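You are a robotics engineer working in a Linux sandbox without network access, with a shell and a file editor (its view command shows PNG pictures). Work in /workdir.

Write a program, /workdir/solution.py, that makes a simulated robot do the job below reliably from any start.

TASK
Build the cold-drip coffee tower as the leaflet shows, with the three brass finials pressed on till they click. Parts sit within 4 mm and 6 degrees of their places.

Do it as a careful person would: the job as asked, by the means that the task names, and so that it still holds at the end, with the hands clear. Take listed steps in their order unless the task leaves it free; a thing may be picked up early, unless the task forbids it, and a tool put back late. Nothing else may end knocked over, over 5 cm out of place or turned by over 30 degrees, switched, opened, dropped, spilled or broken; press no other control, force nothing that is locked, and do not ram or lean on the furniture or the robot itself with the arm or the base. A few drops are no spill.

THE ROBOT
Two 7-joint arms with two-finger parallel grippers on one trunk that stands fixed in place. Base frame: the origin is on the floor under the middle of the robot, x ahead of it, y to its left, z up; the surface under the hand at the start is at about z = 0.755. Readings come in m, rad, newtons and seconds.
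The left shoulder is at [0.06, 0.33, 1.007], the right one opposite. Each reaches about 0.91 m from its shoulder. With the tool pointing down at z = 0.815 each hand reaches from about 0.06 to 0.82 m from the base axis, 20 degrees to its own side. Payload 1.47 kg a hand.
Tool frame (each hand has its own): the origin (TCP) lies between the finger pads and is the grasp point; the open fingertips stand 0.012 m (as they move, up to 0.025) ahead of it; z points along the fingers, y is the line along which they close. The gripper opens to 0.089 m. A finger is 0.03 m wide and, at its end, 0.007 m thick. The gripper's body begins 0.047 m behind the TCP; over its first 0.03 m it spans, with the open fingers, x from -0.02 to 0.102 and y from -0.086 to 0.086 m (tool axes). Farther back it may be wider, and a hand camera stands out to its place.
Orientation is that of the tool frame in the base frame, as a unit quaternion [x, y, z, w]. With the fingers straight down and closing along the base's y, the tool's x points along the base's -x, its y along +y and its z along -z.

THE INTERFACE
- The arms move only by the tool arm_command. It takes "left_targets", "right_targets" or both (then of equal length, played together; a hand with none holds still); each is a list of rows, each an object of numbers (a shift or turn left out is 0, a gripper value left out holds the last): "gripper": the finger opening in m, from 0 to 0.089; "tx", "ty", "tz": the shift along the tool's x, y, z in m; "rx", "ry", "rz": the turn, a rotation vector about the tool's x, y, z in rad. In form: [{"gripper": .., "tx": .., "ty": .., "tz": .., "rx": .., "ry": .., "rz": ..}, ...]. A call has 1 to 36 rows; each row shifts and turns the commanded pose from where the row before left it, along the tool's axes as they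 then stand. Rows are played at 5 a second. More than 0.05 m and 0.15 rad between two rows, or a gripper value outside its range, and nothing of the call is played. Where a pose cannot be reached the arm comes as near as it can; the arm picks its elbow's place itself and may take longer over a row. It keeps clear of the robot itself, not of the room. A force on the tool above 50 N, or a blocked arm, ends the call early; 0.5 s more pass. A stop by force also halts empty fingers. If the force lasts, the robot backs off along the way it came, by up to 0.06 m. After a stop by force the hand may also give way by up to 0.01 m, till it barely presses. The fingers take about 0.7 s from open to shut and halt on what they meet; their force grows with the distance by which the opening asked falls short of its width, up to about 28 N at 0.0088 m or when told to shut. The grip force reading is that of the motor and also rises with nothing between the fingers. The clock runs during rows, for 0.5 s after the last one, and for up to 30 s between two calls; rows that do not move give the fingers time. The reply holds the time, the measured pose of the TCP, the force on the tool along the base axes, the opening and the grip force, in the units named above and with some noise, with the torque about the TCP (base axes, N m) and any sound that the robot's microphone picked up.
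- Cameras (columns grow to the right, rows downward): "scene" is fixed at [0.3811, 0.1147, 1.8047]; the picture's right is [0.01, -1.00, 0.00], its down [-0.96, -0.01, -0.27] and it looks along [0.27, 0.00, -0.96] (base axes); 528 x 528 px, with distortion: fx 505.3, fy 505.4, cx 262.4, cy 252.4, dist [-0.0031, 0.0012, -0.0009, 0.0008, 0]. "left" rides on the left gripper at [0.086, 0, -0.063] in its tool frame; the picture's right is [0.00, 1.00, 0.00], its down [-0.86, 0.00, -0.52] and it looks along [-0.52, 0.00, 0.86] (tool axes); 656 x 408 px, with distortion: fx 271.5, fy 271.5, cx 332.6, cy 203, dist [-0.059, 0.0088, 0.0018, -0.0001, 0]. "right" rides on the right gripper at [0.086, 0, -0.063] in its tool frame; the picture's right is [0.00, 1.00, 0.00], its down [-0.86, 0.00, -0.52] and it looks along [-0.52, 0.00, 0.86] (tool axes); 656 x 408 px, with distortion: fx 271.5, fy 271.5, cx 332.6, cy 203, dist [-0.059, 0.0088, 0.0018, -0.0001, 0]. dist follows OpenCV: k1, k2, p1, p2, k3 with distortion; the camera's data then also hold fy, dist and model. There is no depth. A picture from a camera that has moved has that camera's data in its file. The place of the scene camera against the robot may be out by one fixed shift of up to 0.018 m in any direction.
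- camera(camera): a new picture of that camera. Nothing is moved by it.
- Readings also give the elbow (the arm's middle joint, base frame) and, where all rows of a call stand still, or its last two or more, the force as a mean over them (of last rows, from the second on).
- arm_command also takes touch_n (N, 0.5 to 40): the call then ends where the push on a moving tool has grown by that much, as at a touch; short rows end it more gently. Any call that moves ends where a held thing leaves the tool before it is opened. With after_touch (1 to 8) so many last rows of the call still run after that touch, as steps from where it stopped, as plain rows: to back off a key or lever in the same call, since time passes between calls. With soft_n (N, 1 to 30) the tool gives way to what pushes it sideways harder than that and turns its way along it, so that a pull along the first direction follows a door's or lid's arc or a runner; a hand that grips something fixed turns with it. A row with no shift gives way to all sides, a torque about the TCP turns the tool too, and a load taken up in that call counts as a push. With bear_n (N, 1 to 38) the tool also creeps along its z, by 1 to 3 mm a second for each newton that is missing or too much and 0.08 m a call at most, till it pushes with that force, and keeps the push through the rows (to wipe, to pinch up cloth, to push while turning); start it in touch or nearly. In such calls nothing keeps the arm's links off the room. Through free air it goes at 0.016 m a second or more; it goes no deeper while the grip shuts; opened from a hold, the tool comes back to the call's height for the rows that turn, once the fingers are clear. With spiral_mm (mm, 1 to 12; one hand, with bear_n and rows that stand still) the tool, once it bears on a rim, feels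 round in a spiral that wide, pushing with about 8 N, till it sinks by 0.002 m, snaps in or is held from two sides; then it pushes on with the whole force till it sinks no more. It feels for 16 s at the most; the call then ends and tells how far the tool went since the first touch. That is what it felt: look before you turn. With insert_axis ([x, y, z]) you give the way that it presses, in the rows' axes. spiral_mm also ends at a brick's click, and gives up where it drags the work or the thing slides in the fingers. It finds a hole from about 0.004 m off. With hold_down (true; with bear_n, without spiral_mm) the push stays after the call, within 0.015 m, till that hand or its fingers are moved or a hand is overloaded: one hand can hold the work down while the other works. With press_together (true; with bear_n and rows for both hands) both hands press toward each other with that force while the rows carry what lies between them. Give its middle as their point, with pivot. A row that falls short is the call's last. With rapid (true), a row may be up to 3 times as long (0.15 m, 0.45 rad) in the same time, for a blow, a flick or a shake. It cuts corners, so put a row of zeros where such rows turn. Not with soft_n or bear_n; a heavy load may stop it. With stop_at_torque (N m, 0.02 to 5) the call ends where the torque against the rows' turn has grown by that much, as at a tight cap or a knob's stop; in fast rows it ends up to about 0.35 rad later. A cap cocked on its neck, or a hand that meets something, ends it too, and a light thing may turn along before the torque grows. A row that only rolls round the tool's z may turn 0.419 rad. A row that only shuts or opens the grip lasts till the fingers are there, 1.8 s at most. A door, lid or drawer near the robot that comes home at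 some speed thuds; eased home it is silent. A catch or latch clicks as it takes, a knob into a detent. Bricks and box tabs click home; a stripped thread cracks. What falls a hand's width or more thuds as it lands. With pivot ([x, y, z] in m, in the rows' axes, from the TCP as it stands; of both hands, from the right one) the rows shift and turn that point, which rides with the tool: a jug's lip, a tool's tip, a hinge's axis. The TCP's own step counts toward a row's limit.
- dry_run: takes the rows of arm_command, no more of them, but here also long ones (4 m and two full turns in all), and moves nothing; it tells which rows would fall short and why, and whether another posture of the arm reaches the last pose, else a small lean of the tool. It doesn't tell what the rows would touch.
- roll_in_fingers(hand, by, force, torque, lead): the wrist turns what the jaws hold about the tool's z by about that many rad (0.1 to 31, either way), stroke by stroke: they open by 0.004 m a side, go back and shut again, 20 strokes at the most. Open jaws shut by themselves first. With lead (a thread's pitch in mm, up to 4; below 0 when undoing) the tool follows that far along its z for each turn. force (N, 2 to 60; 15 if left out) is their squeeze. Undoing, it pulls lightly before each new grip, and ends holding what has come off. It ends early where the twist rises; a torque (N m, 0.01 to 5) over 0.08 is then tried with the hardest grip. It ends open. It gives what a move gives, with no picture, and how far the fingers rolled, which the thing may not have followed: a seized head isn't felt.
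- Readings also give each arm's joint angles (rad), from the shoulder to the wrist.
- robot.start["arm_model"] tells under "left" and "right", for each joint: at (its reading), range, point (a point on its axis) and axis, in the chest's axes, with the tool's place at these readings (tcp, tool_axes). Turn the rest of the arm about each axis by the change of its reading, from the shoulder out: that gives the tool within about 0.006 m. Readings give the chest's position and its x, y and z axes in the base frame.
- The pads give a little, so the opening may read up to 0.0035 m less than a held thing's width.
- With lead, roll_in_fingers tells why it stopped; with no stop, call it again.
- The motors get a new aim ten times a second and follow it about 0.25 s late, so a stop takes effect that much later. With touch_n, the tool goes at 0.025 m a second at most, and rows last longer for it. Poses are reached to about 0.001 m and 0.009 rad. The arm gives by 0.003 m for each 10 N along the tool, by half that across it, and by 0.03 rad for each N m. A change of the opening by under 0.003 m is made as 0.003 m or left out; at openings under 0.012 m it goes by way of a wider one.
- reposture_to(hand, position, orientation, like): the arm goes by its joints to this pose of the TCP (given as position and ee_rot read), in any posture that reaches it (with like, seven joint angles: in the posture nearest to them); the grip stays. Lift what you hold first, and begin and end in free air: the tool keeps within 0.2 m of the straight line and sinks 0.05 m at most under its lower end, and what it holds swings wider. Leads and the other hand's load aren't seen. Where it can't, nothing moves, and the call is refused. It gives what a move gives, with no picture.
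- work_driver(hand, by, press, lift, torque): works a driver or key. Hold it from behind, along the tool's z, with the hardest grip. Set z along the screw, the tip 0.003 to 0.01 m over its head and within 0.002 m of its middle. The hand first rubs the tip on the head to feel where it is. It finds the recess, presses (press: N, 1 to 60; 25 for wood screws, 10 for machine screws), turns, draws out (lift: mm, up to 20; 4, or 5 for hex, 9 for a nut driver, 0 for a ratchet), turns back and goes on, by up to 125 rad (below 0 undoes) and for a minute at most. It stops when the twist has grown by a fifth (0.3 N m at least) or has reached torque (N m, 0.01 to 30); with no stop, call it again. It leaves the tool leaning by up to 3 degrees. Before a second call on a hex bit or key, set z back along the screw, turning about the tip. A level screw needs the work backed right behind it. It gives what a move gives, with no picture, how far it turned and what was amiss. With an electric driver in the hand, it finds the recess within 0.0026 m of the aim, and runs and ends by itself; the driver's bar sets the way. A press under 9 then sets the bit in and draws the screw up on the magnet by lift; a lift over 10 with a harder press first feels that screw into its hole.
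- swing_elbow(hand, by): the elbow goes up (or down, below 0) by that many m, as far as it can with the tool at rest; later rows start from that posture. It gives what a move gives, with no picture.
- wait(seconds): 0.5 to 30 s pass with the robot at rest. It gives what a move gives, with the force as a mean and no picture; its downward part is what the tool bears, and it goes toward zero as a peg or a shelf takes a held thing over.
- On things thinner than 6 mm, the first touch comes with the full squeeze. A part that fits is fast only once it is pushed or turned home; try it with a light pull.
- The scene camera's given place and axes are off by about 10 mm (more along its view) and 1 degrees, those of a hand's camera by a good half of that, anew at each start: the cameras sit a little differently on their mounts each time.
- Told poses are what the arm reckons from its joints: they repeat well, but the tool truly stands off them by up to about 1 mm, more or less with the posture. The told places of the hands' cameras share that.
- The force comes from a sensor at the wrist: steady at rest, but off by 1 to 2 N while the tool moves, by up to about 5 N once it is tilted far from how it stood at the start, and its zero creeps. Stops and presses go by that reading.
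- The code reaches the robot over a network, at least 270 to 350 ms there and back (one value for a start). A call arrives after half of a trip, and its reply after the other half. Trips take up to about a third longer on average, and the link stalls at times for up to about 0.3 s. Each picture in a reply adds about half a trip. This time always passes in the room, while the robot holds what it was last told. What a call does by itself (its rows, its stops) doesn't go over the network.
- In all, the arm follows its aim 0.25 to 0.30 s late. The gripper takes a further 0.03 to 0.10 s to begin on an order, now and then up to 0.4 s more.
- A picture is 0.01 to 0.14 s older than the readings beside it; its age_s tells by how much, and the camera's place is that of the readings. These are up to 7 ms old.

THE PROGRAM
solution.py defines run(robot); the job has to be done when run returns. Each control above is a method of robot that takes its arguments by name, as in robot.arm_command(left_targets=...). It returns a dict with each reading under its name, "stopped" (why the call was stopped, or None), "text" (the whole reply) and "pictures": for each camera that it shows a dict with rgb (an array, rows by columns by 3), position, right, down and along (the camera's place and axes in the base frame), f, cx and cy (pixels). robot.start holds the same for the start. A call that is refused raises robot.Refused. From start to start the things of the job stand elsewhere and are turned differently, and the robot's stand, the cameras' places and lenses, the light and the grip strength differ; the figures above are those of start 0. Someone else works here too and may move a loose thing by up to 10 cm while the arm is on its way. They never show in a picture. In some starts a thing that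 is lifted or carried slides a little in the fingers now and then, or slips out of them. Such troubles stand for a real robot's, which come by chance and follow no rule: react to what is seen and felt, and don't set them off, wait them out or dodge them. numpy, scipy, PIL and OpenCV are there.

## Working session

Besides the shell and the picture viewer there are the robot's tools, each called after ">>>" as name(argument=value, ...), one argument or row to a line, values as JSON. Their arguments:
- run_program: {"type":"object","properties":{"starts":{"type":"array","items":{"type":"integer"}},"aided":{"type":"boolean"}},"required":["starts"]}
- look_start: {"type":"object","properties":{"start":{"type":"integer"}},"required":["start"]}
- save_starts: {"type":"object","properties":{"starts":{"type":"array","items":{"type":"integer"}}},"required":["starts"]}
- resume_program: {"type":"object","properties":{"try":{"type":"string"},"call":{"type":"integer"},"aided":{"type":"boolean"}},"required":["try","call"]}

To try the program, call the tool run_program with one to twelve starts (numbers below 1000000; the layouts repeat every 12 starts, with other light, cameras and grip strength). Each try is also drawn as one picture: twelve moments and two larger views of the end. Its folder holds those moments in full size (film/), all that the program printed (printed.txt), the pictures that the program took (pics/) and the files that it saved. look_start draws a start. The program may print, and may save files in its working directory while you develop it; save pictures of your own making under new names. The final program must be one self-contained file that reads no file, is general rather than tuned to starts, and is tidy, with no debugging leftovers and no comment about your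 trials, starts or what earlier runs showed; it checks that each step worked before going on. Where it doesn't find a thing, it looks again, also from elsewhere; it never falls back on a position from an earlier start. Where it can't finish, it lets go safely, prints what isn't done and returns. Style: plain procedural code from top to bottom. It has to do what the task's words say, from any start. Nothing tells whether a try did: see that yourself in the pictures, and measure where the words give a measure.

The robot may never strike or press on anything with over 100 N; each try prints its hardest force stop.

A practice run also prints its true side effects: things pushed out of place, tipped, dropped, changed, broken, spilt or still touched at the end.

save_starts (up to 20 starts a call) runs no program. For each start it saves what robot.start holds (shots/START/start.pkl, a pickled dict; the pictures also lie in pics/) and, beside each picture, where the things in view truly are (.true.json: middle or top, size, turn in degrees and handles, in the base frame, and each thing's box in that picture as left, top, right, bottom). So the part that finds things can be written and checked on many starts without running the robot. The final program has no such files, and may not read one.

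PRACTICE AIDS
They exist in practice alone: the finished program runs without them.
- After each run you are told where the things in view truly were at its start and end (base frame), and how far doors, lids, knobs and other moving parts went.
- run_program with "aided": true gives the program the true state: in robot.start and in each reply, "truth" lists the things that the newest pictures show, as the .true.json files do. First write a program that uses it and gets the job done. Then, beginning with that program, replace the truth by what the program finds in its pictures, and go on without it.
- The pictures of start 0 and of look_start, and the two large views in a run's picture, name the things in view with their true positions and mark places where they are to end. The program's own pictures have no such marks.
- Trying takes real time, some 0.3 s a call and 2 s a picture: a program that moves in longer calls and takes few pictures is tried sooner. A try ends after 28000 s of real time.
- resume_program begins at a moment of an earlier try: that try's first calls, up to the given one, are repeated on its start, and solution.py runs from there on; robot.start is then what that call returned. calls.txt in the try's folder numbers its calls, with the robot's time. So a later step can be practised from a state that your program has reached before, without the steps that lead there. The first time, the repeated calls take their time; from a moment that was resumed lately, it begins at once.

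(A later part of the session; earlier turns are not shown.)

```bash
cd /workdir; cat src/b_motion.py
```

```text
# ---------------------------------------------------------------- moving

RIG = {}
THINGS = []
PARK = {"left": np.array([0.45, 0.45, 1.05, 0, 25 * DEG]), "right": np.array([0.45, -0.45, 1.05, 0, 25 * DEG])}
PARK_JOINTS = [-0.33, -0.55, 0, 2.45, 0.17, 0.83, -0.45]
OPEN = 0.089
STILL = {"tz": 0.0}
DEAD_BAND = np.diag([0.0005] * 3 + [0.004] * 3) ** 2


def reading(hand, name):
    return np.array(RIG["now"][hand + "_" + name])


def tool(hand):
    return pose(reading(hand, "position"), Rotation.from_quat(reading(hand, "ee_rot")).as_rotvec())


def stance_of(T, near=0.0):
    return np.array([*T[:3, 3], nearest_turn(azimuth(T[:3, 1]) + math.pi / 2, near), math.atan2(T[2, 0], -T[2, 2])])


def aimed(hand):
    """The stance that the hand has been told to keep."""
    return stance_of(RIG[hand]["aim"], RIG[hand]["heading"])


def along(stances, step, swing):
    """The stances on the way through the given ones, at most a step and a swing apart."""
    way = []
    for a, b in zip(stances, stances[1:]):
        count = math.ceil(max(np.linalg.norm((b - a)[:3]) / step, np.linalg.norm((b - a)[3:]) / swing, 1e-6))
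        way += list(np.linspace(a, b, count + 1)[1:])
    return way


def order(control, **arguments):
    """Calls a control of the robot and listens for clicks; tells whether it ran to its end."""
    try:
        RIG["now"] = getattr(RIG["robot"], control)(**arguments)
    except RIG["robot"].Refused:
        return False
    RIG["clicked"] |= any(sound in str(RIG["now"].get("heard")) for sound in ("snap", "click"))
    return not RIG["now"].get("stopped")


def play(hand, rows, **options):
    return all(order("arm_command", **{hand + "_targets": rows[first:first + 36]}, **options) for first in range(0, len(rows), 36))


def track_aim(hand, aim, finished):
    """Rows add to the commanded pose, which readings show only within a dead band: a Kalman filter follows it."""
    reached, moved = tool(hand), aim[:3, 3] - RIG[hand]["aim"][:3, 3]
    off = np.r_[reached[:3, 3] - aim[:3, 3], aim[:3, :3] @ turn_between(aim, reached)]
    lever = np.eye(6)
    lever[:3, 3:] = np.cross(np.eye(3), -moved)
    drift = 0.0002 + 0.001 * np.linalg.norm(moved) + (0 if finished else 0.0005)
    doubt = lever @ RIG[hand]["doubt"] @ lever.T + np.diag([drift] * 3 + [0.0005] * 3) ** 2
    if np.linalg.norm(off[:3]) > 0.006 or np.linalg.norm(off[3:]) > 0.04:
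        doubt = doubt + 400 * DEAD_BAND
    gain = doubt @ np.linalg.inv(doubt + DEAD_BAND)
    change = gain @ off
    RIG[hand]["aim"] = shifted(aim @ pose(turn=aim[:3, :3].T @ change[3:]), change[:3])
    RIG[hand]["doubt"] = doubt - gain @ doubt


def glide(hand, stances, step=0.035, settle=2, opening=None, pressing=False, **options):
    """Moves through the stances in straight lines; tells whether nothing stopped it."""
    aim, rows, corners = RIG[hand]["aim"], [], [aimed(hand), *stances]
    for stance in along(corners, step, 0.13):
        goal = tool_pose(stance)
        change = [*(inverse(aim) @ goal)[:3, 3], *turn_between(aim, goal)]
        rows.append(dict(zip(("tx", "ty", "tz", "rx", "ry", "rz"), map(float, change))))
        aim = goal
    if opening is not None:
        rows[0]["gripper"] = float(min(opening, OPEN))
    finished, end = play(hand, rows + [STILL] * settle, **options), corners[-1]
    if not finished:
        reached = tool(hand)
        end = min([corners[0], *along(corners, 0.0003, 0.003)],
                  key=lambda stance: np.linalg.norm((stance - stance_of(reached, stance[3])) * (1, 1, 1, 0.1, 0.1)))
    RIG[hand]["heading"] = end[3]
    if pressing and finished:
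        RIG[hand]["aim"] = aim
    else:
        track_aim(hand, tool_pose(end), finished)
    return finished


def set_fingers(hand, opening):
    play(hand, [{"gripper": float(np.clip(opening, 0, OPEN))}, STILL])


def reposture(hand):
    """Takes the parked stance with the elbow up and the wrist straight."""
    place = tool_pose(PARK[hand])
    order("reposture_to", hand=hand, position=place[:3, 3].tolist(), like=PARK_JOINTS,
          orientation=Rotation.from_matrix(place[:3, :3]).as_quat().tolist())
    RIG[hand].update(aim=tool(hand), doubt=DEAD_BAND, heading=0.0)


def raise_elbow(hand):
    """Brings the elbow back up, where the planner expects it."""
    sag = arm_posture(hand, tool(hand))[5][2] - reading(hand, "elbow")[2]
    if sag > 0.03:
        order("swing_elbow", hand=hand, by=float(sag))
        play(hand, [STILL] * 2)
        track_aim(hand, RIG[hand]["aim"], False)


# ---------------------------------------------------------------- planning ways

def obstacles(*without):
    return np.vstack([-UP] + [points_of(thing) for thing in THINGS if not any(thing is other for other in without)])


def outward(hand, place):
    return azimuth(place[:3] - SHOULDER[hand])


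def strain(hand, stance):
    """How awkward a stance is for the arm: 0 is easy, above 1 it is out of the question."""
    stretch, roll, bend, spin = arm_posture(hand, tool_pose(stance))[:4]
    return max(0, (stretch - 0.88) / 0.095, (roll - 0.9) / 0.7, (0.65 - bend) / 0.4, (abs(spin) - 1.7) / 1.2)


def room(hand, stance, boxes, points):
    """The least distance of hand and forearm from the points, and of all but the fingertips from the trays."""
    T = tool_pose(stance)
    near = apply(inverse(T), points)
    near = near[(np.abs(near[:, :2] - (0.03, 0)) < 0.13).all(axis=1) & (near[:, 2] < 0.07)]
    wrist, elbow = arm_posture(hand, T)[4:]
    share = np.clip((points - wrist) @ (elbow - wrist) / 0.123, 0, 1)
    forearm = np.linalg.norm(points - wrist - share[:, None] * (elbow - wrist), axis=1).min(initial=1) - 0.085
    lowest = min(T[2] @ frame[:, 3] - np.abs(T[2, :3]) @ half for frame, half in boxes[2:]) if T[2, 3] < 0.9 else T[2, 3]
    return min(box_distance(boxes, near), forearm, lowest - TRAY_FLOOR, 0.04)


def route(hand, goal, opening, load=None):
    """Stances that lead to the goal on a low, clear way; the load is the thing in the hand."""
    start, boxes, points = aimed(hand), hand_boxes(opening), obstacles(load)
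    tree = cKDTree(points)
    carried = apply(load["grip"], SHAPES[load["kind"]]["points"]) if load else fingertip(opening) * UP[None]

    def margin(stance):
        held = apply(tool_pose(stance), carried)
        gap = min(tree.query(held, distance_upper_bound=0.04)[0].min(), held[:, 2].min() - TRAY_FLOOR)
        return min(gap, room(hand, stance, boxes, points))

    ends = [(stance, margin(stance), strain(hand, stance)) for stance in (start, goal)]
    ways = [[goal]]
    for height in np.arange(min(start[2], goal[2]), max(start[2], goal[2], 1.0) + 0.2, 0.025):
        first, last = (raised(stance, max(0, height - stance[2])) for stance in (start, goal))
        ways.append([first, last, goal])
        for back, upright in ((0.0, 0.4), (0.1, 1), (0.1, 0.4), (0.18, 0.4)):
            middle = (first + last) / 2 * (1, 1, 1, 1, upright) - (back, 0, 0, 0, 0)
            ways.append([first, middle, last, goal])
        easy = [np.r_[stance[:4], np.clip(stance[4], 15 * DEG, 25 * DEG)] for stance in (first, last)]
        for stub in (0.04, 1) if max(abs(start[4] - 20 * DEG), abs(goal[4] - 20 * DEG)) > 15 * DEG else ():
            out, home = (raised(end, min(stub, top[2] - end[2])) for end, top in ((start, first), (goal, last)))
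            ways.append([out, *easy, home, goal])
    best = (math.inf, None)
    for length, way in sorted(((len(along([start, *way], 0.01, 0.04)), way) for way in ways), key=lambda pair: pair[0]):
        cost = length * 0.01
        for stance in along([start, *way], 0.02, 0.12):
            if cost >= best[0]:
                break
            wanted = min(0.025, *(gap + 0.15 * level_distance(stance, end) for end, gap, _ in ends))
            excess = strain(hand, stance) - max(0.9, *(awkward for _, _, awkward in ends))
            cost = max(cost, length * 0.01 + 150 * max(0, wanted - 0.002 - margin(stance)) + 20 * max(0, excess))
        if cost < best[0]:
            best = (cost, way)
    return best[1]


def travel(hand, goal, opening=None, load=None):
    """Goes to a stance round all that is known, first untwisting the shoulder if need be; tells whether the hand got there."""
    if abs(reading(hand, "joint angles")[0]) > 2 and goal is not PARK[hand]:
        park(hand, load)
    arrived = glide(hand, route(hand, goal, max(reading(hand, "width"), opening or 0), load), opening=opening, settle=3)
    if arrived and goal is not PARK[hand]:
        raise_elbow(hand)
    return arrived and np.linalg.norm(tool(hand)[:3, 3] - goal[:3]) < 0.01


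def park(hand, load=None):
    if np.linalg.norm(aimed(hand) - PARK[hand]) > 0.05:
        travel(hand, PARK[hand], load=load)
    if np.abs(reading(hand, "joint angles") - PARK_JOINTS).max() > 0.45:
        reposture(hand)


def make_way_for(hand):
    park(HANDS[hand == "left"])


def cheapest(*choices):
    return min(choices, key=lambda choice: choice[0])


def best_stance(hand, stances, opening, lift, points, limit=math.inf):
    """The cost and the best, under a limit, of some stances at about one place, which the hand comes down to from lift above."""
    boxes, choices, best = hand_boxes(opening), [], (limit, None)
    for stance in stances:
        awkward = max(strain(hand, stance), strain(hand, raised(stance, lift)))
        choices.append((awkward ** 2 + 20 * max(0, awkward - 1) + 0.1 * (stance[3] - outward(hand, stance)) ** 2, stance))
    for cost, stance in sorted(choices, key=lambda pair: pair[0]):
        if cost < best[0]:
            tips = apply(tool_pose(stance), finger_corners(opening))[:, 2].min()
            apart = np.linalg.norm(points[:, :2] - stance[:2], axis=1)
            near = points[(apart < 0.5) & ((points[:, 2] > tips - 0.001) | (apart > 0.045 + opening / 2))]
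            gap = min(room(hand, raised(stance, up), boxes, near) for up in (0, 0.02, 0.045, max(lift, 0.07)))
            best = cheapest(best, (cost + (max(0, 0.018 - gap) / 0.012) ** 2 + 3000 * max(0, 0.002 - gap), stance))
    return best


# ---------------------------------------------------------------- planning grasps

# Holds on a part: its width there, the lowest height for a fingertip and the middle of the contact; in mm.
# The first serves for building, the others only for moving the part out of an awkward place.
HOLDS = {"carafe": [(56, 26, 43), (56, 4, 24)],
         "dark post": [(22, 68, 86), (22, 32, 50), (22, -4, 16)],
         "pale post": [(22, 60, 78), (22, 28, 46), (22, -4, 16)],
         "bracket": [(20, 1.5, 10)],
         "chamber": [(52, 30, 48), (52, 0, 24)],
         "filter": [(12.6, 50, 60), (44, -20, 1.5)],
         "finial": [(19, 3, 11), (19, -20, 8)],
         "nozzle": [(26.4, 27, 35), (41.4, -10, 23.5)],
         "reservoir": [(56, 38, 56), (56, 0, 34)],
         "lid": [(16, 14, 21), (57, -20, 9)]}
ABOVE, HOVER = 0.07, 0.028


def finger_corners(opening):
    return np.array([(x, 0, fingertip(opening) - back) for x in (-0.0155, 0.0155) for back in (0, 0.03)])


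def leaning(part):
    return tilt_of(part["pose"]) > 3 * DEG


def headings(hand, place, spread=120):
    return outward(hand, place) + np.arange(-spread, spread + 1, 10) * DEG


def aligned(part, heading):
    """The nearest heading that runs along an arm of a bracket; any will do for the round parts."""
    return nearest_turn(azimuth(part["pose"][:3, 0]) + math.pi, heading, THIRDS[1]) if part["kind"] == "bracket" else heading


def skew_of(part, heading):
    """How far a part leans toward one of the fingers."""
    return math.asin(np.clip(part["pose"][:3, 2] @ level(heading + math.pi / 2), -1, 1))


def contact_of(part, hold, heading):
    """The point of a part that comes between the finger pads; a bracket is taken by an arm."""
    arm = level(heading - azimuth(part["pose"][:3, 0])) * (0.0426 if part["kind"] == "bracket" else 0)
    return apply(part["pose"], hold[2] * MM * UP - arm)


def squeezed(part, hold, heading):
    """The pose to which the shutting fingers turn a part."""
    contact, hinge = contact_of(part, hold, heading), unit(np.cross(level(heading + math.pi / 2), part["pose"][:3, 2]))
    return pose(contact, skew_of(part, heading) * hinge) @ shifted(part["pose"], -contact)


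def grasp(part, hold, heading, tilt):
    """The stance that takes a part, with the fingertips clear of its support."""
    (width, floor, middle), contact, at = np.array(hold) * MM, contact_of(part, hold, heading), squeezed(part, hold, heading)
    rise = min(contact[2] - points_of(part)[:, 2].min() - 0.0015, 0.014 + (middle - floor - 0.014) * at[2, 2] ** 2)
    slope, side = math.tan(max(abs(tilt), 1e-6)), 1 if tilt >= 0 else -1
    ahead = (min(rise / slope, 0.031 / math.cos(tilt) - rise * slope) - rise * slope) / 2
    corner = contact - rise * UP - side * ahead * level(heading)
    stance = np.array([*apply(tool_pose([*corner, heading, tilt]), (side * 0.0155, 0, -fingertip(width))), heading, tilt])
    lowest = apply(inverse(at) @ tool_pose(stance), finger_corners(width))[:, 2].min()
    upward = np.r_[at[:2, 2], max(at[2, 2], 0) ** 4]
    stance[:3] += max(0, floor - lowest) * upward / max(upward @ at[:3, 2], 0.5)
    return stance


def purchase(part, hold, stance):
    """How deep the middle of the contact lies between the finger pads."""
    x, _, z = apply(inverse(tool_pose(stance)), contact_of(part, hold, stance[3]))
    return min(0.0155 - abs(x), fingertip(hold[0] * MM) - z)


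def fits_hand(part, hold, stance, opening):
    """Whether nothing of the hand but its pads touches the part, open or shut."""
    back = inverse(tool_pose(stance))
    return all(box_distance(hand_boxes(gap), apply(back @ at, SHAPES[part["kind"]]["points"])) > 0
               for gap, at in ((opening, part["pose"]), (hold[0] * MM + 0.004, squeezed(part, hold, stance[3]))))


def righting_tilt(grip):
    """The tilt of the hand at which the held part stands upright."""
    return math.atan2(grip[0, 2], -grip[2, 2])


def holding_over(part, seat, heading):
    """The stance near a heading that has a held part, with its grip, at a seat; a leaning seat leaves the way of leaning free."""
    grip, anchor = part["grip"], SHAPES[part["kind"]]["middle"] * math.sin(tilt_of(seat))
    tilt = righting_tilt(grip) - math.copysign(tilt_of(seat), righting_tilt(grip))
    if part["kind"] == "bracket":
        own = azimuth((tool_pose([0, 0, 0, 0, tilt]) @ grip)[:3, 0])
        heading = nearest_turn(azimuth(seat[:3, 0]) - own, heading, THIRDS[1])
    return np.array([*(apply(seat, anchor) - apply(tool_pose([0, 0, 0, heading, tilt]) @ grip, anchor)), heading, tilt])


def ways_to_take(part, roughly):
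    """The cost, hand, hold and stance of each way to take a part, the likeliest first."""
    ways, place, axis = [], middle_of(part), azimuth(part["pose"][:3, 2])
    tilts = np.arange(24 if part["kind"] == "bracket" else -24 if leaning(part) or roughly else 0, 61, 6) * DEG
    for hand, (rank, hold) in itertools.product(HANDS, enumerate(HOLDS[part["kind"]][:None if roughly else 1])):
        turns = (nearest_turn(axis, heading, 10 * DEG) for heading in headings(hand, place, 180 if leaning(part) else 120))
        for heading in {round(aligned(part, heading), 5) for heading in turns}:
            skew = abs(skew_of(part, heading))
            for pick in (grasp(part, hold, heading, tilt) for tilt in tilts if skew < (45 if roughly else 12) * DEG):
                cost = rank + 4 * skew + 8 * skew ** 2 + 1000 * max(0, 0.0037 - purchase(part, hold, pick))
                ways.append((cost, hand, hold, pick))
    return sorted(ways, key=lambda way: way[0] + 0.1 * abs(way[3][3] - outward(way[1], place)) + 0.1 * abs(way[3][4] - 15 * DEG))


def plan_placing(hand, part, goals, points, limit):
    """The cost, if under a limit, of bringing a held part to the best of some goals, with that goal and the stance there."""
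    best = (limit, None, None)
    for goal in goals:
        at, start = goal["pose"][:3, 3], part["pose"][:3, 3]
        places = [holding_over(part, goal["pose"], heading) for heading in headings(hand, at)]
        cost = goal["cost"] + 0.8 * (places[0][4] - 15 * DEG) ** 2
        cost += 0.2 + 3 * abs(start[1] - at[1]) if (hand == "left") != (start[1] > at[1]) else 0
        if cost < best[0] and -30 * DEG < places[0][4] < 92 * DEG:
            if tilt_of(goal["pose"]) > 80 * DEG:
                places = [place for place in places if (tool_pose(place) @ part["grip"])[:3, 2] @ level(outward(hand, at)) > -0.5]
            places = {round(place[3], 4): place for place in places}.values()
            placing, place = best_stance(hand, places, part["hold"][0] * MM + 0.008, goal["depth"] + HOVER, points, best[0] - cost)
            best = best if place is None else (cost + placing, goal, place)
    return best


def plan_transfer(part, goals, roughly, limit):
    """The cost, if under a limit, and the plan for taking a part and bringing it to one of some goals."""
    points, best, placings = obstacles(part), (limit, None), {}
    least = min(goal["cost"] for goal in goals)
    for cost, hand, hold, pick in ways_to_take(part, roughly):
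        held = {**part, "hold": hold, "grip": inverse(tool_pose(pick)) @ squeezed(part, hold, pick[3])}
        alike, skew = (hand, hold, round(righting_tilt(held["grip"]) / (2 * DEG))), abs(skew_of(part, pick[3]))
        for spare, extra in ((0.02, 0), (0.009, 1.5)):
            opening = hold[0] * MM / math.cos(skew) + 0.031 * math.tan(skew) + spare
            left = best[0] - cost - extra - placings.get(alike, (least,))[0]
            picking, free = best_stance(hand, [pick] if left > 0 and opening < OPEN else [], opening - 0.002, ABOVE, points, left)
            if free is not None and fits_hand(part, hold, pick, opening):
                if alike not in placings:
                    placings[alike] = plan_placing(hand, held, goals, points, best[0])
                placing, goal, place = placings[alike]
                plan = {"part": part, "hand": hand, "hold": hold, "opening": opening, "pick": pick, "goal": goal, "place": place}
                best = cheapest(best, (cost + extra + picking + placing, plan))
    return best
```

```bash
cd /workdir; cat src/c_vision.py
```

```text
# ---------------------------------------------------------------- outlines of shapes

def spacing_at(size):
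    return min(max(size / 9, 0.0015), 0.004)


def prepare(shape):
    """Adds a shape's bands (strips of turned surface) and its rims and edges, as points with the two faces that meet there."""
    bands, creases = [], []
    for centre, profile in shape.get("lathes", ()):
        normals = unit(np.diff(profile, axis=0)) @ np.array([[0, -1], [1, 0]])
        bands += [np.r_[centre[:2], a, b, normal] for a, b, normal in zip(profile, profile[1:], normals)]
        for (r, z), before, after in zip(profile[1:], normals, [*normals[1:], (-1, 0)]):
            count = int(2 * math.pi * r / spacing_at(r))
            creases += [[centre + r * out + z * UP, np.cross(UP, out) * spacing_at(r),
                         before[0] * out + before[1] * UP, after[0] * out + after[1] * UP]
                        for out in map(level, np.linspace(0, 2 * math.pi, count, endpoint=False))]
    for frame, half in shape.get("boxes", ()):
        for axis in range(3):
            run, one, other = np.roll(frame[:3, :3].T, -axis, axis=0)
            (length, wide, deep), spacing = np.roll(half, -axis), spacing_at(half.max())
            creases += [[frame[:3, 3] + s * run + u * wide * one + v * deep * other, run * spacing, u * one, v * other]
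                        for u in (-1, 1) for v in (-1, 1) for s in np.arange(spacing / 2 - length, length, spacing)]
    shape.update(bands=np.array(bands).reshape(-1, 8), creases=np.array(creases))


for outline in SHAPES.values():
    prepare(outline)


def hidden(shape, eye, points):
    """Which of the points the shape hides from the eye; all in the shape's frame."""
    rays, start = unit(eye - points), 0.0012
    blocked = np.zeros(len(points), bool)
    if len(shape.get("bands", ())):
        cx, cy, r0, z0, r1, z1, nr, nz = shape["bands"].T
        x, y, z = points[:, :1] - cx, points[:, 1:2] - cy, points[:, 2:]
        u, v, w = rays.T[:, :, None]
        gap = nr * r0 + nz * (z0 - z)
        a = nr ** 2 * (u * u + v * v) - (nz * w) ** 2
        b = nr ** 2 * (x * u + y * v) + gap * nz * w
        square = b * b - a * (nr ** 2 * (x * x + y * y) - gap ** 2) + 1e-16
        t = (np.sqrt(np.maximum(square, 0)) * np.array([1, -1])[:, None, None] - b) / np.where(a == 0, 1e-12, a)
        r, h = np.hypot(x + t * u, y + t * v) - r0, z + t * w - z0
        share = (r * (r1 - r0) + h * (z1 - z0)) / ((r1 - r0) ** 2 + (z1 - z0) ** 2)
        blocked |= ((t > start) & (share >= 0) & (share <= 1) & (np.abs(r * nr + h * nz) < 1e-5)).any(axis=(0, 2))
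    if len(shape.get("boxes", ())):
        frames, half = (np.array(column) for column in zip(*shape["boxes"]))
        local, slope = (points - frames[:, None, :3, 3]) @ frames[:, :3, :3], rays @ frames[:, :3, :3] + 1e-12
        enter, leave = (side * half[:, None] / np.abs(slope) - local / slope for side in (-1, 1))
        blocked |= (np.maximum(enter.max(axis=2), start) < leave.min(axis=2)).any(axis=0)
    return blocked


def contour(shape, eye):
    """Points and tangents of the lines that a shape shows to the eye; all in the shape's frame."""
    points, tangents, one, other = shape["creases"].transpose(1, 0, 2)
    front, back = (((eye - points) * face).sum(axis=1) > 0 for face in (one, other))
    shown = (front != back) | (front & ((one * other).sum(axis=1) < 0.7))
    points, tangents = [points[shown]], [tangents[shown]]
    for cx, cy, r0, z0, r1, z1, nr, nz in shape["bands"][shape["bands"][:, 6] > 0.1]:
        centre = np.array([cx, cy, 0])
        grazing = (r0 - nz * (eye[2] - z0) / nr) / max(math.hypot(eye[0] - cx, eye[1] - cy), 1e-6)
        for side in (-1, 1) if abs(grazing) < 1 else ():
            out = level(azimuth(eye - centre) + side * math.acos(grazing))
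            count = max(1, round(math.hypot(r1 - r0, z1 - z0) / spacing_at(r0)))
            step = ((r1 - r0) * out + (z1 - z0) * UP) / count
            points.append(centre + r0 * out + z0 * UP + (np.arange(count)[:, None] + 0.5) * step)
            tangents.append(np.tile(step, (count, 1)))
    points, tangents = np.vstack(points), np.vstack(tangents)
    shown = ~hidden(shape, eye, points)
    return points[shown], tangents[shown]


# ---------------------------------------------------------------- pictures

BINS = 12


def make_view(hand, picture, at, opening):
    """A picture without distortion, with its edges: their strength and doubled angle as one complex number."""
    K = np.array([[picture["f"], 0, picture["cx"]], [0, picture["fy"], picture["cy"]], [0, 0, 1]])
    maps = cv2.initUndistortRectifyMap(K, np.array(picture["dist"], float), None, K, picture["rgb"].shape[1::-1], cv2.CV_32FC1)
    rgb = cv2.remap(picture["rgb"], *maps, cv2.INTER_CUBIC, borderMode=cv2.BORDER_REPLICATE)
    return {"hand": hand, "tool": at, "fingers": {"boxes": hand_boxes(opening)[:10]}, "K": K, "rgb": rgb, **edges_of(rgb)}


def edges_of(rgb):
    smooth = cv2.GaussianBlur(rgb.astype(np.float32), (0, 0), 0.6)
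    slope = (cv2.Scharr(smooth, -1, 1, 0) + 1j * cv2.Scharr(smooth, -1, 0, 1)) / 32
    edges = (slope ** 2).sum(axis=2).astype(np.complex64)
    faint = 1.5 + 0.02 * cv2.GaussianBlur(smooth.mean(axis=2), (0, 0), 3)
    size = np.sqrt(np.abs(edges))
    ridge = np.maximum(size - cv2.GaussianBlur(size, (0, 0), 2), 0)
    strength = ridge ** 2 / (ridge ** 2 + faint ** 2 / 2)
    echoes = []
    for angle in np.arange(BINS) * 2 * math.pi / BINS:
        echo = strength * np.maximum(np.cos(np.angle(edges) - np.float32(angle)), 0) ** 4
        echoes.append(255 * cv2.GaussianBlur(cv2.dilate(echo, np.ones((3, 3))), (0, 0), 0.8))
    red, green, blue = np.log(smooth + 8).transpose(2, 0, 1)
    return {"edges": np.dstack([edges.real, edges.imag]), "faint": faint, "echoes": np.array(echoes, np.uint8),
            "tones": np.dstack([red - blue, 2 * green - red - blue])}


def camera(view):
    return view["tool"] @ RIG[view["hand"]]["mount"]


def pixels_of(view, points):
    """The pixels of points that are given in the camera's frame."""
    return points[..., :2] / np.maximum(points[..., 2:], 0.001) * view["K"].diagonal()[:2] + view["K"][:2, 2]


def in_frame(view, pixels):
    return ((pixels > 4) & (pixels < np.array(view["rgb"].shape[1::-1]) - 5)).all(axis=-1)


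def unblocked(view, points, others):
    """Which of the points, in the base frame, neither the fingers nor the other things hide."""
    eye, back = camera(view)[:3, 3], inverse(view["tool"])
    free = ~hidden(view["fingers"], apply(back, eye), apply(back, points))
    rays = unit(points - eye)
    for other in others:
        shape = SHAPES[other["kind"]]
        middle = apply(other["pose"], shape["middle"]) - eye
        near = free & ((rays @ middle) ** 2 > middle @ middle - shape["reach"] ** 2)
        if near.any():
            back = inverse(other["pose"])
            free[near] = ~hidden(shape, apply(back, eye), apply(back, points[near]))
    return free


def sight(view, thing, others):
    """The visible outline of a thing: points in its frame, their pixels, the normals there and the lengths in pixels."""
    T = inverse(camera(view)) @ thing["pose"]
    points, tangents = thing.get("wires") or contour(SHAPES[thing["kind"]], inverse(T)[:3, 3])
    pixels = pixels_of(view, apply(T, points))
    shown = in_frame(view, pixels)
    if "wires" not in thing and shown.any():
        shown[shown] = unblocked(view, apply(thing["pose"], points[shown]), [other for other in others if other is not thing])
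    run = pixels_of(view, apply(T, (points + tangents)[shown])) - pixels[shown]
    return points[shown], pixels[shown], unit(run)[:, ::-1] * (1, -1), np.linalg.norm(run, axis=1)


def nearest_edges(view, pixels, normals, span):
    """How far along its normal the likeliest edge lies from each pixel, and how sure it is."""
    steps = np.arange(-span - 1, span + 1.1, 0.5)
    lines = (pixels[:, None] + steps[:, None] * normals[:, None]).astype(np.float32)
    edges = cv2.remap(view["edges"], lines, None, cv2.INTER_CUBIC, borderMode=cv2.BORDER_REPLICATE)
    doubled = (normals[:, :1] + 1j * normals[:, 1:]) ** 2
    size = np.sqrt(np.maximum(edges[..., 0] * doubled.real + edges[..., 1] * doubled.imag, 0))
    before, peak, after = size[:, :-2], size[:, 1:-1], size[:, 2:]
    faint = view["faint"][pixels[:, 1].astype(int), pixels[:, 0].astype(int), None]
    sure = peak ** 2 / (peak ** 2 + (2 * faint) ** 2) * (peak > before) * (peak >= after)
    best = np.arange(len(pixels)), (sure * peak ** 0.5 * np.exp(-1.5 * (steps[1:-1] / span) ** 2)).argmax(axis=1)
    between = (after - before)[best] / np.maximum((2 * peak - before - after)[best], 1e-6) / 4
    return steps[1:-1][best[1]] + np.clip(between, -0.25, 0.25), sure[best]


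def give(shifts, turns=(0, 0, 0), heading=0, pivot=(0, 0, 0)):
    """How far a pose may be off: in mm, and in degrees about a pivot, in level axes with x along the heading."""
    axes = pose(turn=heading * UP)[:3, :3]
    turning = axes * np.multiply(turns, DEG)
    return np.block([[axes * np.multiply(shifts, MM), np.cross(pivot, turning.T).T], [np.zeros((3, 3)), turning]])


def fit(sightings, loose, spans, mount_give=np.zeros((6, 6))):
    """Moves things and camera mounts till the outlines lie on the edges of the pictures.

    A sighting is a view, a thing and the things that may hide it; loose lists pairs of a rigid group of things and its give.
    """
    slots = {id(thing): (12 + 6 * k, group[0]) for k, (group, _) in enumerate(loose) for thing in group}
    gives = np.zeros((12 + 6 * len(loose),) * 2)
    for k, block in enumerate([mount_give, mount_give] + [block for _, block in loose]):
        gives[6 * k:6 * k + 6, 6 * k:6 * k + 6] = block
    total = np.zeros(len(gives))
    for span in spans:
        stiffness, pull = np.eye(len(gives)), -total
        for view, thing, others in sightings:
            points, pixels, normals, lengths = sight(view, thing, others)
            if len(points) < 6:
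                continue
            miss, sure = nearest_edges(view, pixels, normals, span)
            eye = camera(view)
            seen = apply(inverse(eye) @ thing["pose"], points)
            rate = normals * view["K"].diagonal()[:2] / seen[:, 2:]
            rate = np.c_[rate, -(rate * seen[:, :2]).sum(axis=1) / seen[:, 2]]
            rows, first = np.zeros((len(points), len(gives))), 6 * HANDS.index(view["hand"])
            rows[:, first:first + 6] = -np.c_[rate, np.cross(seen, rate)]
            if id(thing) in slots:
                (first, leader), rate = slots[id(thing)], rate @ eye[:3, :3].T
                rows[:, first:first + 6] = np.c_[rate, np.cross(apply(thing["pose"], points) - leader["pose"][:3, 3], rate)]
            rows = rows @ gives
            weight = sure * np.minimum(lengths, 3) / (8 + lengths.sum() / 50) / (1 + (2.5 * miss / span) ** 2) ** 2 * 4
            stiffness, pull = stiffness + rows.T * weight @ rows, pull + rows.T @ (weight * miss)
        step = np.linalg.solve(stiffness, pull)
        total, twists = total + step, (gives @ step).reshape(-1, 2, 3)
        for hand, twist in zip(HANDS, twists):
            RIG[hand]["mount"] = RIG[hand]["mount"] @ pose(*twist)
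        for (group, _), (shift, turn) in zip(loose, twists[2:]):
            about = group[0]["pose"][:3, 3]
            for thing in group:
                thing["pose"] = pose(about + shift, turn) @ shifted(thing["pose"], -about)
```

```bash
cd /workdir; cat src/d_find.py
```

```text
# ---------------------------------------------------------------- finding things

# Lowest and highest warmth, log(r / b), and yellowness, log(g * g / r / b).
WOOD, BRASS, WHITE = ((0.25, -0.14), (1.1, 0.1)), ((0.4, 0.24), (3, 2)), ((-0.06, -0.09), (0.45, 0.13))
COLOURS = {"base": WOOD, "bracket": WOOD, "hub": WOOD, "lid": WOOD, "dark post": WOOD, "finial": BRASS, "nozzle": BRASS,
           "filter": WHITE, "chamber": WHITE, "holder": WHITE, "leaflet": WHITE, "tray": WHITE, "pale post": ((0.5, 0.1), (1.2, 0.33)),
           "carafe": ((0.4, -0.25), (3, 0.35)), "reservoir": ((-1, -0.12), (0.06, 0.15))}
# The tilts, in degrees, at which a part comes to rest on its side or its head.
FALLEN = {"carafe": (90, 100), "dark post": (90,), "pale post": (90,), "chamber": (90, 180), "filter": (104,),
          "finial": (90,), "nozzle": (42, 65, 114, 180), "reservoir": (90, 180), "lid": (148,), "bracket": ()}
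CLUTTER = 0.25


def grid(step, *reaches):
    """Shifts along x, y and z within the reaches; in mm."""
    axes = [np.arange(-int(reach / step), int(reach / step) + 1) * step * MM for reach in reaches]
    return np.stack(np.meshgrid(*axes), axis=-1).reshape(-1, 3)


def spots(view, thing, points, shifts):
    """Rows and columns of a thing's points for each shift of it, and which of them are in the picture."""
    eye = camera(view)
    seen = apply(inverse(eye) @ thing["pose"], points).astype(np.float32) + (shifts @ eye[:3, :3]).astype(np.float32)[:, None]
    column, row = (pixels_of(view, seen) + 0.5).astype(np.int32).transpose(2, 0, 1)
    inside = (row >= 0) & (row < view["faint"].shape[0]) & (column >= 0) & (column < view["faint"].shape[1])
    return row * inside, column * inside, inside


def outline_match(views, thing, others, shifts=np.zeros((1, 3)), most=1000):
    """For each shift of a thing: how many pixels of its outline lie on edges, and how many are in view."""
    matched, shown = np.zeros(len(shifts)), np.full(len(shifts), 1e-6)
    for view in views:
        points, _, normals, lengths = sight(view, thing, others)
        every = 1 + len(points) // most
        rows, columns, inside = spots(view, thing, points[::every], shifts)
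        bins = np.rint(np.arctan2(normals[::every, 1], normals[::every, 0]) * BINS / math.pi).astype(int) % BINS
        matched += (view["echoes"][bins, rows, columns] * inside) @ lengths[::every] * every / 255
        shown += inside @ lengths[::every] * every
    return matched, shown


def colour_match(views, thing, shifts=np.zeros((1, 3)), probes=None, colour=None):
    """For each shift of a thing: the share of it that has its colour in the pictures, or of some probes that have another."""
    (low, high), probes = colour or COLOURS[thing["kind"]], SHAPES[thing["kind"]]["probes"] if probes is None else probes
    matched, shown = np.zeros(len(shifts)), np.full(len(shifts), 1e-6)
    for view in views:
        rows, columns, inside = spots(view, thing, probes, shifts)
        tones = view["tones"][rows, columns]
        matched += (((tones > low) & (tones < high)).all(axis=2) & inside).sum(axis=1)
        shown += inside.sum(axis=1)
    return matched / shown


def showing(views, thing):
    return [view for view in views if in_frame(view, pixels_of(view, apply(inverse(camera(view)), middle_of(thing))))]


def of_kind(kind):
    return [thing for thing in THINGS if thing["kind"] == kind]


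def support(place):
    """The height of what lies under a place: the tower's base, a tray or the table."""
    if any(level_distance(place, base["pose"][:3, 3]) < 0.086 for base in of_kind("base")):
        return TABLE + 0.024
    on_tray = any((np.abs(apply(inverse(tray["pose"]), place)[:2]) < (0.125, 0.15)).all() for tray in of_kind("tray"))
    return TRAY_FLOOR if on_tray else TABLE


def resting(kind, over, tilt=0.0, yaw=0.0):
    """A thing with its middle over a point of its support."""
    T = pose(turn=yaw * UP) @ pose(turn=(0, tilt, 0))
    T[:3, 3] = over - apply(T, SHAPES[kind]["middle"]) * (1, 1, 0) - apply(T, SHAPES[kind]["points"])[:, 2].min() * UP
    return {"kind": kind, "pose": T}


def attitudes_of(kind, tilts):
    """Pairs of a tilt and a yaw, all round for each of some tilts in degrees."""
    round_count = max(12, SHAPES[kind]["reach"] / 0.0012)
    return [(tilt, yaw) for tilt in np.multiply(tilts, DEG)
            for yaw in np.linspace(0, 2 * math.pi, max(1, round(math.sin(tilt) * round_count)), endpoint=False)]


def spins(thing):
    """The turns about its own axis, in degrees, that make a thing look different."""
    return np.outer(range(0, 120, 4) if thing["kind"] in ("base", "bracket") else (0,), thing["pose"][:3, 2])


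def turned(thing, turn):
    """The pose of a thing after a turn about its middle."""
    return pose(middle_of(thing), turn) @ shifted(thing["pose"], -middle_of(thing))


def unexplained(view, slack):
    """A view without the edges of the things that are known, and with the others widened by some pixels."""
    known = np.zeros(view["faint"].shape, np.uint8)
    for thing in THINGS:
        columns, rows = np.rint(sight(view, thing, THINGS)[1]).astype(int).T
        known[rows, columns] = 1
    echoes = view["echoes"] * (1 - cv2.dilate(known, np.ones((5, 5))))
    return {**view, "echoes": np.array([cv2.blur(cv2.dilate(echo, np.ones((slack, slack))), (slack, slack)) for echo in echoes])}


def guesses(kind, views, tiles, attitudes, rises=(0,)):
    """Coarse poses round some places and in some attitudes in which a thing fits the pictures, the best first."""
    outline = "hub" if kind == "bracket" else kind
    shifts, found = np.vstack([grid(4, 24, 24, 0) + rise * MM * UP for rise in rises]), []
    for tile in tiles:
        tile = np.r_[tile[:2], max(support(tile), TRAY_FLOOR) - 0.002]
        near = showing(views, resting(outline, tile))[:6]
        if len(near) < min(2, len(views)) or colour_match(near, resting(outline, tile, attitudes[0][0]), shifts).max() < 0.2:
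            continue
        for tilt, yaw in attitudes:
            thing = resting(outline, tile, tilt, yaw)
            colour = colour_match(near, thing, shifts)
            wanted = shifts[colour > 0.3]
            if len(wanted):
                matched, shown = outline_match(near, thing, (), wanted, 50)
                merit = (matched - CLUTTER * shown) / np.sqrt(shown) * np.minimum(colour[colour > 0.3], 0.7)
                for _ in range(2):
                    found.append((merit.max(), {"kind": kind, "pose": shifted(thing["pose"], wanted[merit.argmax()])}))
                    merit[np.linalg.norm(wanted - wanted[merit.argmax()], axis=1) < 0.018] = -math.inf
    found = [thing for merit, thing in sorted(found, key=lambda pair: -pair[0]) if merit > 0]
    return [thing for thing in found if not any(collides(thing, leaflet) for leaflet in of_kind("leaflet"))]


def home_in(thing, views, others, shifts, turns=((0, 0, 0),)):
    """Moves a thing by that one of the shifts and of the turns, in degrees, with which it fits best."""
    best, others = (-math.inf,), [other for other in others if other is not thing]
    for turn in turns:
        trial = {"kind": thing["kind"], "pose": turned(thing, np.multiply(turn, DEG))}
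        matched, shown = outline_match(views, trial, others, shifts, 150)
        merit = matched - CLUTTER * shown
        best = max(best, (merit.max(), shifted(trial["pose"], shifts[merit.argmax()])), key=lambda pair: pair[0])
    thing["pose"] = best[1]


def agreement(thing, views, others):
    """From 0 to 1: how well a thing, as it stands, agrees with the pictures."""
    matched, shown = outline_match(views, thing, others)
    return float(matched[0] / (shown[0] + 40) * min(1, 0.3 + colour_match(showing(views, thing), thing)[0]))


def unlike(things, count, gap, angle):
    """The first few of the things that differ from one another, and from the known ones, by a gap or an angle."""
    kept = []
    for thing in things:
        if len(kept) < count and all(np.linalg.norm(middle_of(thing) - middle_of(other)) > gap
                                     or thing["pose"][:3, 2] @ other["pose"][:3, 2] < math.cos(angle * DEG)
                                     for other in kept + of_kind(thing["kind"])):
            kept.append(thing)
    return kept


def standing_candidates(kind, views, tiles, count):
    """The best few upright poses of a thing round some places, each fitted and judged."""
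    attitudes = [(0, yaw * DEG) for yaw in (range(-9, 10, 3) if kind in ("leaflet", "tray") else (0,))]
    found = unlike(guesses(kind, [unexplained(view, 1) for view in views], tiles, attitudes), count, 0.012, 180)
    for thing in found:
        near = showing(views, thing)
        thing["pose"][2, 3] = TABLE if kind in ("base", "tray", "leaflet") else support(middle_of(thing))
        home_in(thing, near, THINGS, grid(1, 5, 5, 0), spins(thing))
        fit([(view, thing, THINGS) for view in near], [([thing], give((3, 3, 0), (0, 0, 5)))], (3, 2, 2))
        thing["agreement"] = agreement(thing, views, THINGS)
    return found


def fallen_candidates(kind, views, tiles, count):
    """The same for a part that may lie or lean anyhow; where nothing props it up, it has one of its resting tilts."""
    bare, props, found = [unexplained(view, 3) for view in views], cKDTree(obstacles()), []
    rough, fine = ([0], [0, 10]) if kind == "bracket" else ([*FALLEN[kind], 0, 30, 60], np.linspace(0, 180, 14))
    for place in unlike(guesses(kind, bare, tiles, attitudes_of(kind, rough)), count, 0.03, 180):
        found += unlike(guesses(kind, bare, [middle_of(place)], attitudes_of(kind, fine), (0, 9)), 4, 0.008, 18)
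    for thing in found:
        near = showing(views, thing)
        home_in(thing, near, THINGS, grid(1, 5, 5, 0), spins(thing))
        for step, shown in ((7, showing(bare, thing)), (3, near)):
            home_in(thing, shown, THINGS, grid(1.5, 4.5, 4.5, 4.5), grid(step, step, step, 0) / MM @ thing["pose"][:3, :3].T)
        fit([(view, thing, THINGS) for view in near], [([thing], give((3, 3, 3), (5, 5, 5)))], (4, 3, 2, 2))
        lean = min((tilt_of(thing["pose"]) - tilt * DEG for tilt in (0, *FALLEN[kind])), key=abs)
        if props.query(points_of(thing))[0].min() > 0.01:
            thing["pose"], lean = turned(thing, lean * unit(np.cross(thing["pose"][:3, 2], UP))), 0
            thing["pose"][2, 3] += support(middle_of(thing)) - points_of(thing)[:, 2].min()
            fit([(view, thing, THINGS) for view in near], [([thing], give((3, 3, 0.3), (1, 1, 5)))], (3, 2, 2))
        pin = np.outer(SHAPES[kind]["height"] - np.linspace(0.004, 0.02, 6), UP)
        pinless = "post" in kind and colour_match(near, thing, probes=pin, colour=BRASS)[0] < 0.2
        thing["agreement"] = agreement(thing, views, THINGS) - 0.02 - 0.05 * (abs(lean) > 8 * DEG) - 0.15 * pinless
    return found


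def collides(thing, other):
    """Whether two things would stand in one another, or the first in or behind the leaflet."""
    if other["kind"] == "leaflet":
        x, y, _ = apply(inverse(other["pose"]), middle_of(thing))
        return x > -0.005 and abs(y) < 0.22
    if other["kind"] in ("tray", "peg", "collar"):
        return thing["kind"] == "tray" and level_distance(middle_of(thing), middle_of(other)) < 0.2
    one, two = (apply(each["pose"], SHAPES[each["kind"]]["core"]) for each in (thing, other))
    return np.linalg.norm(middle_of(thing) - middle_of(other)) < 0.015 or cKDTree(one).query(two)[0].min() < 0.0015


def recognise(views, wanted, tiles, likeliest, least, fallen_too=()):
    """Adds to THINGS those of the wanted kinds that the views show well enough, rather near the likeliest place than far."""
    found, missing = [], list(wanted)
    for kind in dict.fromkeys(wanted):
        found += standing_candidates(kind, views, tiles, wanted.count(kind) + 3)
        found += fallen_candidates(kind, views, tiles, wanted.count(kind) + 4) if kind in fallen_too else []
    for thing in sorted(found, key=lambda thing: 0.2 * level_distance(middle_of(thing), likeliest) - thing["agreement"]):
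        if thing["kind"] in missing and thing["agreement"] > least and not any(collides(thing, other) for other in THINGS):
            missing.remove(thing["kind"])
            THINGS.append(thing)


# The outline of an open finger in the tool frame: straight pieces, in mm.
FINGER = (((15.5, 51.6, -2), (15.5, 51.5, 9)), ((15.5, 50.3, 9.9), (15.5, 47, 9.7)),
          ((11, 44.5, 10.6), (-11, 44.5, 10.6)), ((-14.7, 44.5, 6), (-14.8, 44.5, -22)))
MOUNT_GIVE = give((5, 5, 8), (0.4, 0.4, 0.3))


def sight_fingers(views):
    """Sets a camera's mount by the open fingers, which alone stay dark in all its views; returns that sighting."""
    rgb = np.max([view["rgb"] for view in views], axis=0)
    view = {**views[0], "tool": np.eye(4), "rgb": rgb, **edges_of(rgb)}
    pieces = [np.linspace(*(np.array(piece) * (1, side, 1) * MM), 12) for piece in FINGER for side in (-1, 1)]
    fingers = {"pose": np.eye(4), "wires": (np.vstack(pieces), np.vstack([np.gradient(piece, axis=0) for piece in pieces]))}
    mount = RIG[view["hand"]]["mount"]
    shifts = grid(1, 18, 18, 28) @ mount[:3, :3].T
    matched, shown = outline_match([view], fingers, (), shifts, 50)
    RIG[view["hand"]]["mount"] = shifted(mount, -shifts[(matched - CLUTTER * shown).argmax()])
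    fit([(view, fingers, ())] * 3, [], (5, 4, 3, 3, 2, 2), MOUNT_GIVE)
    return view, fingers, ()
```

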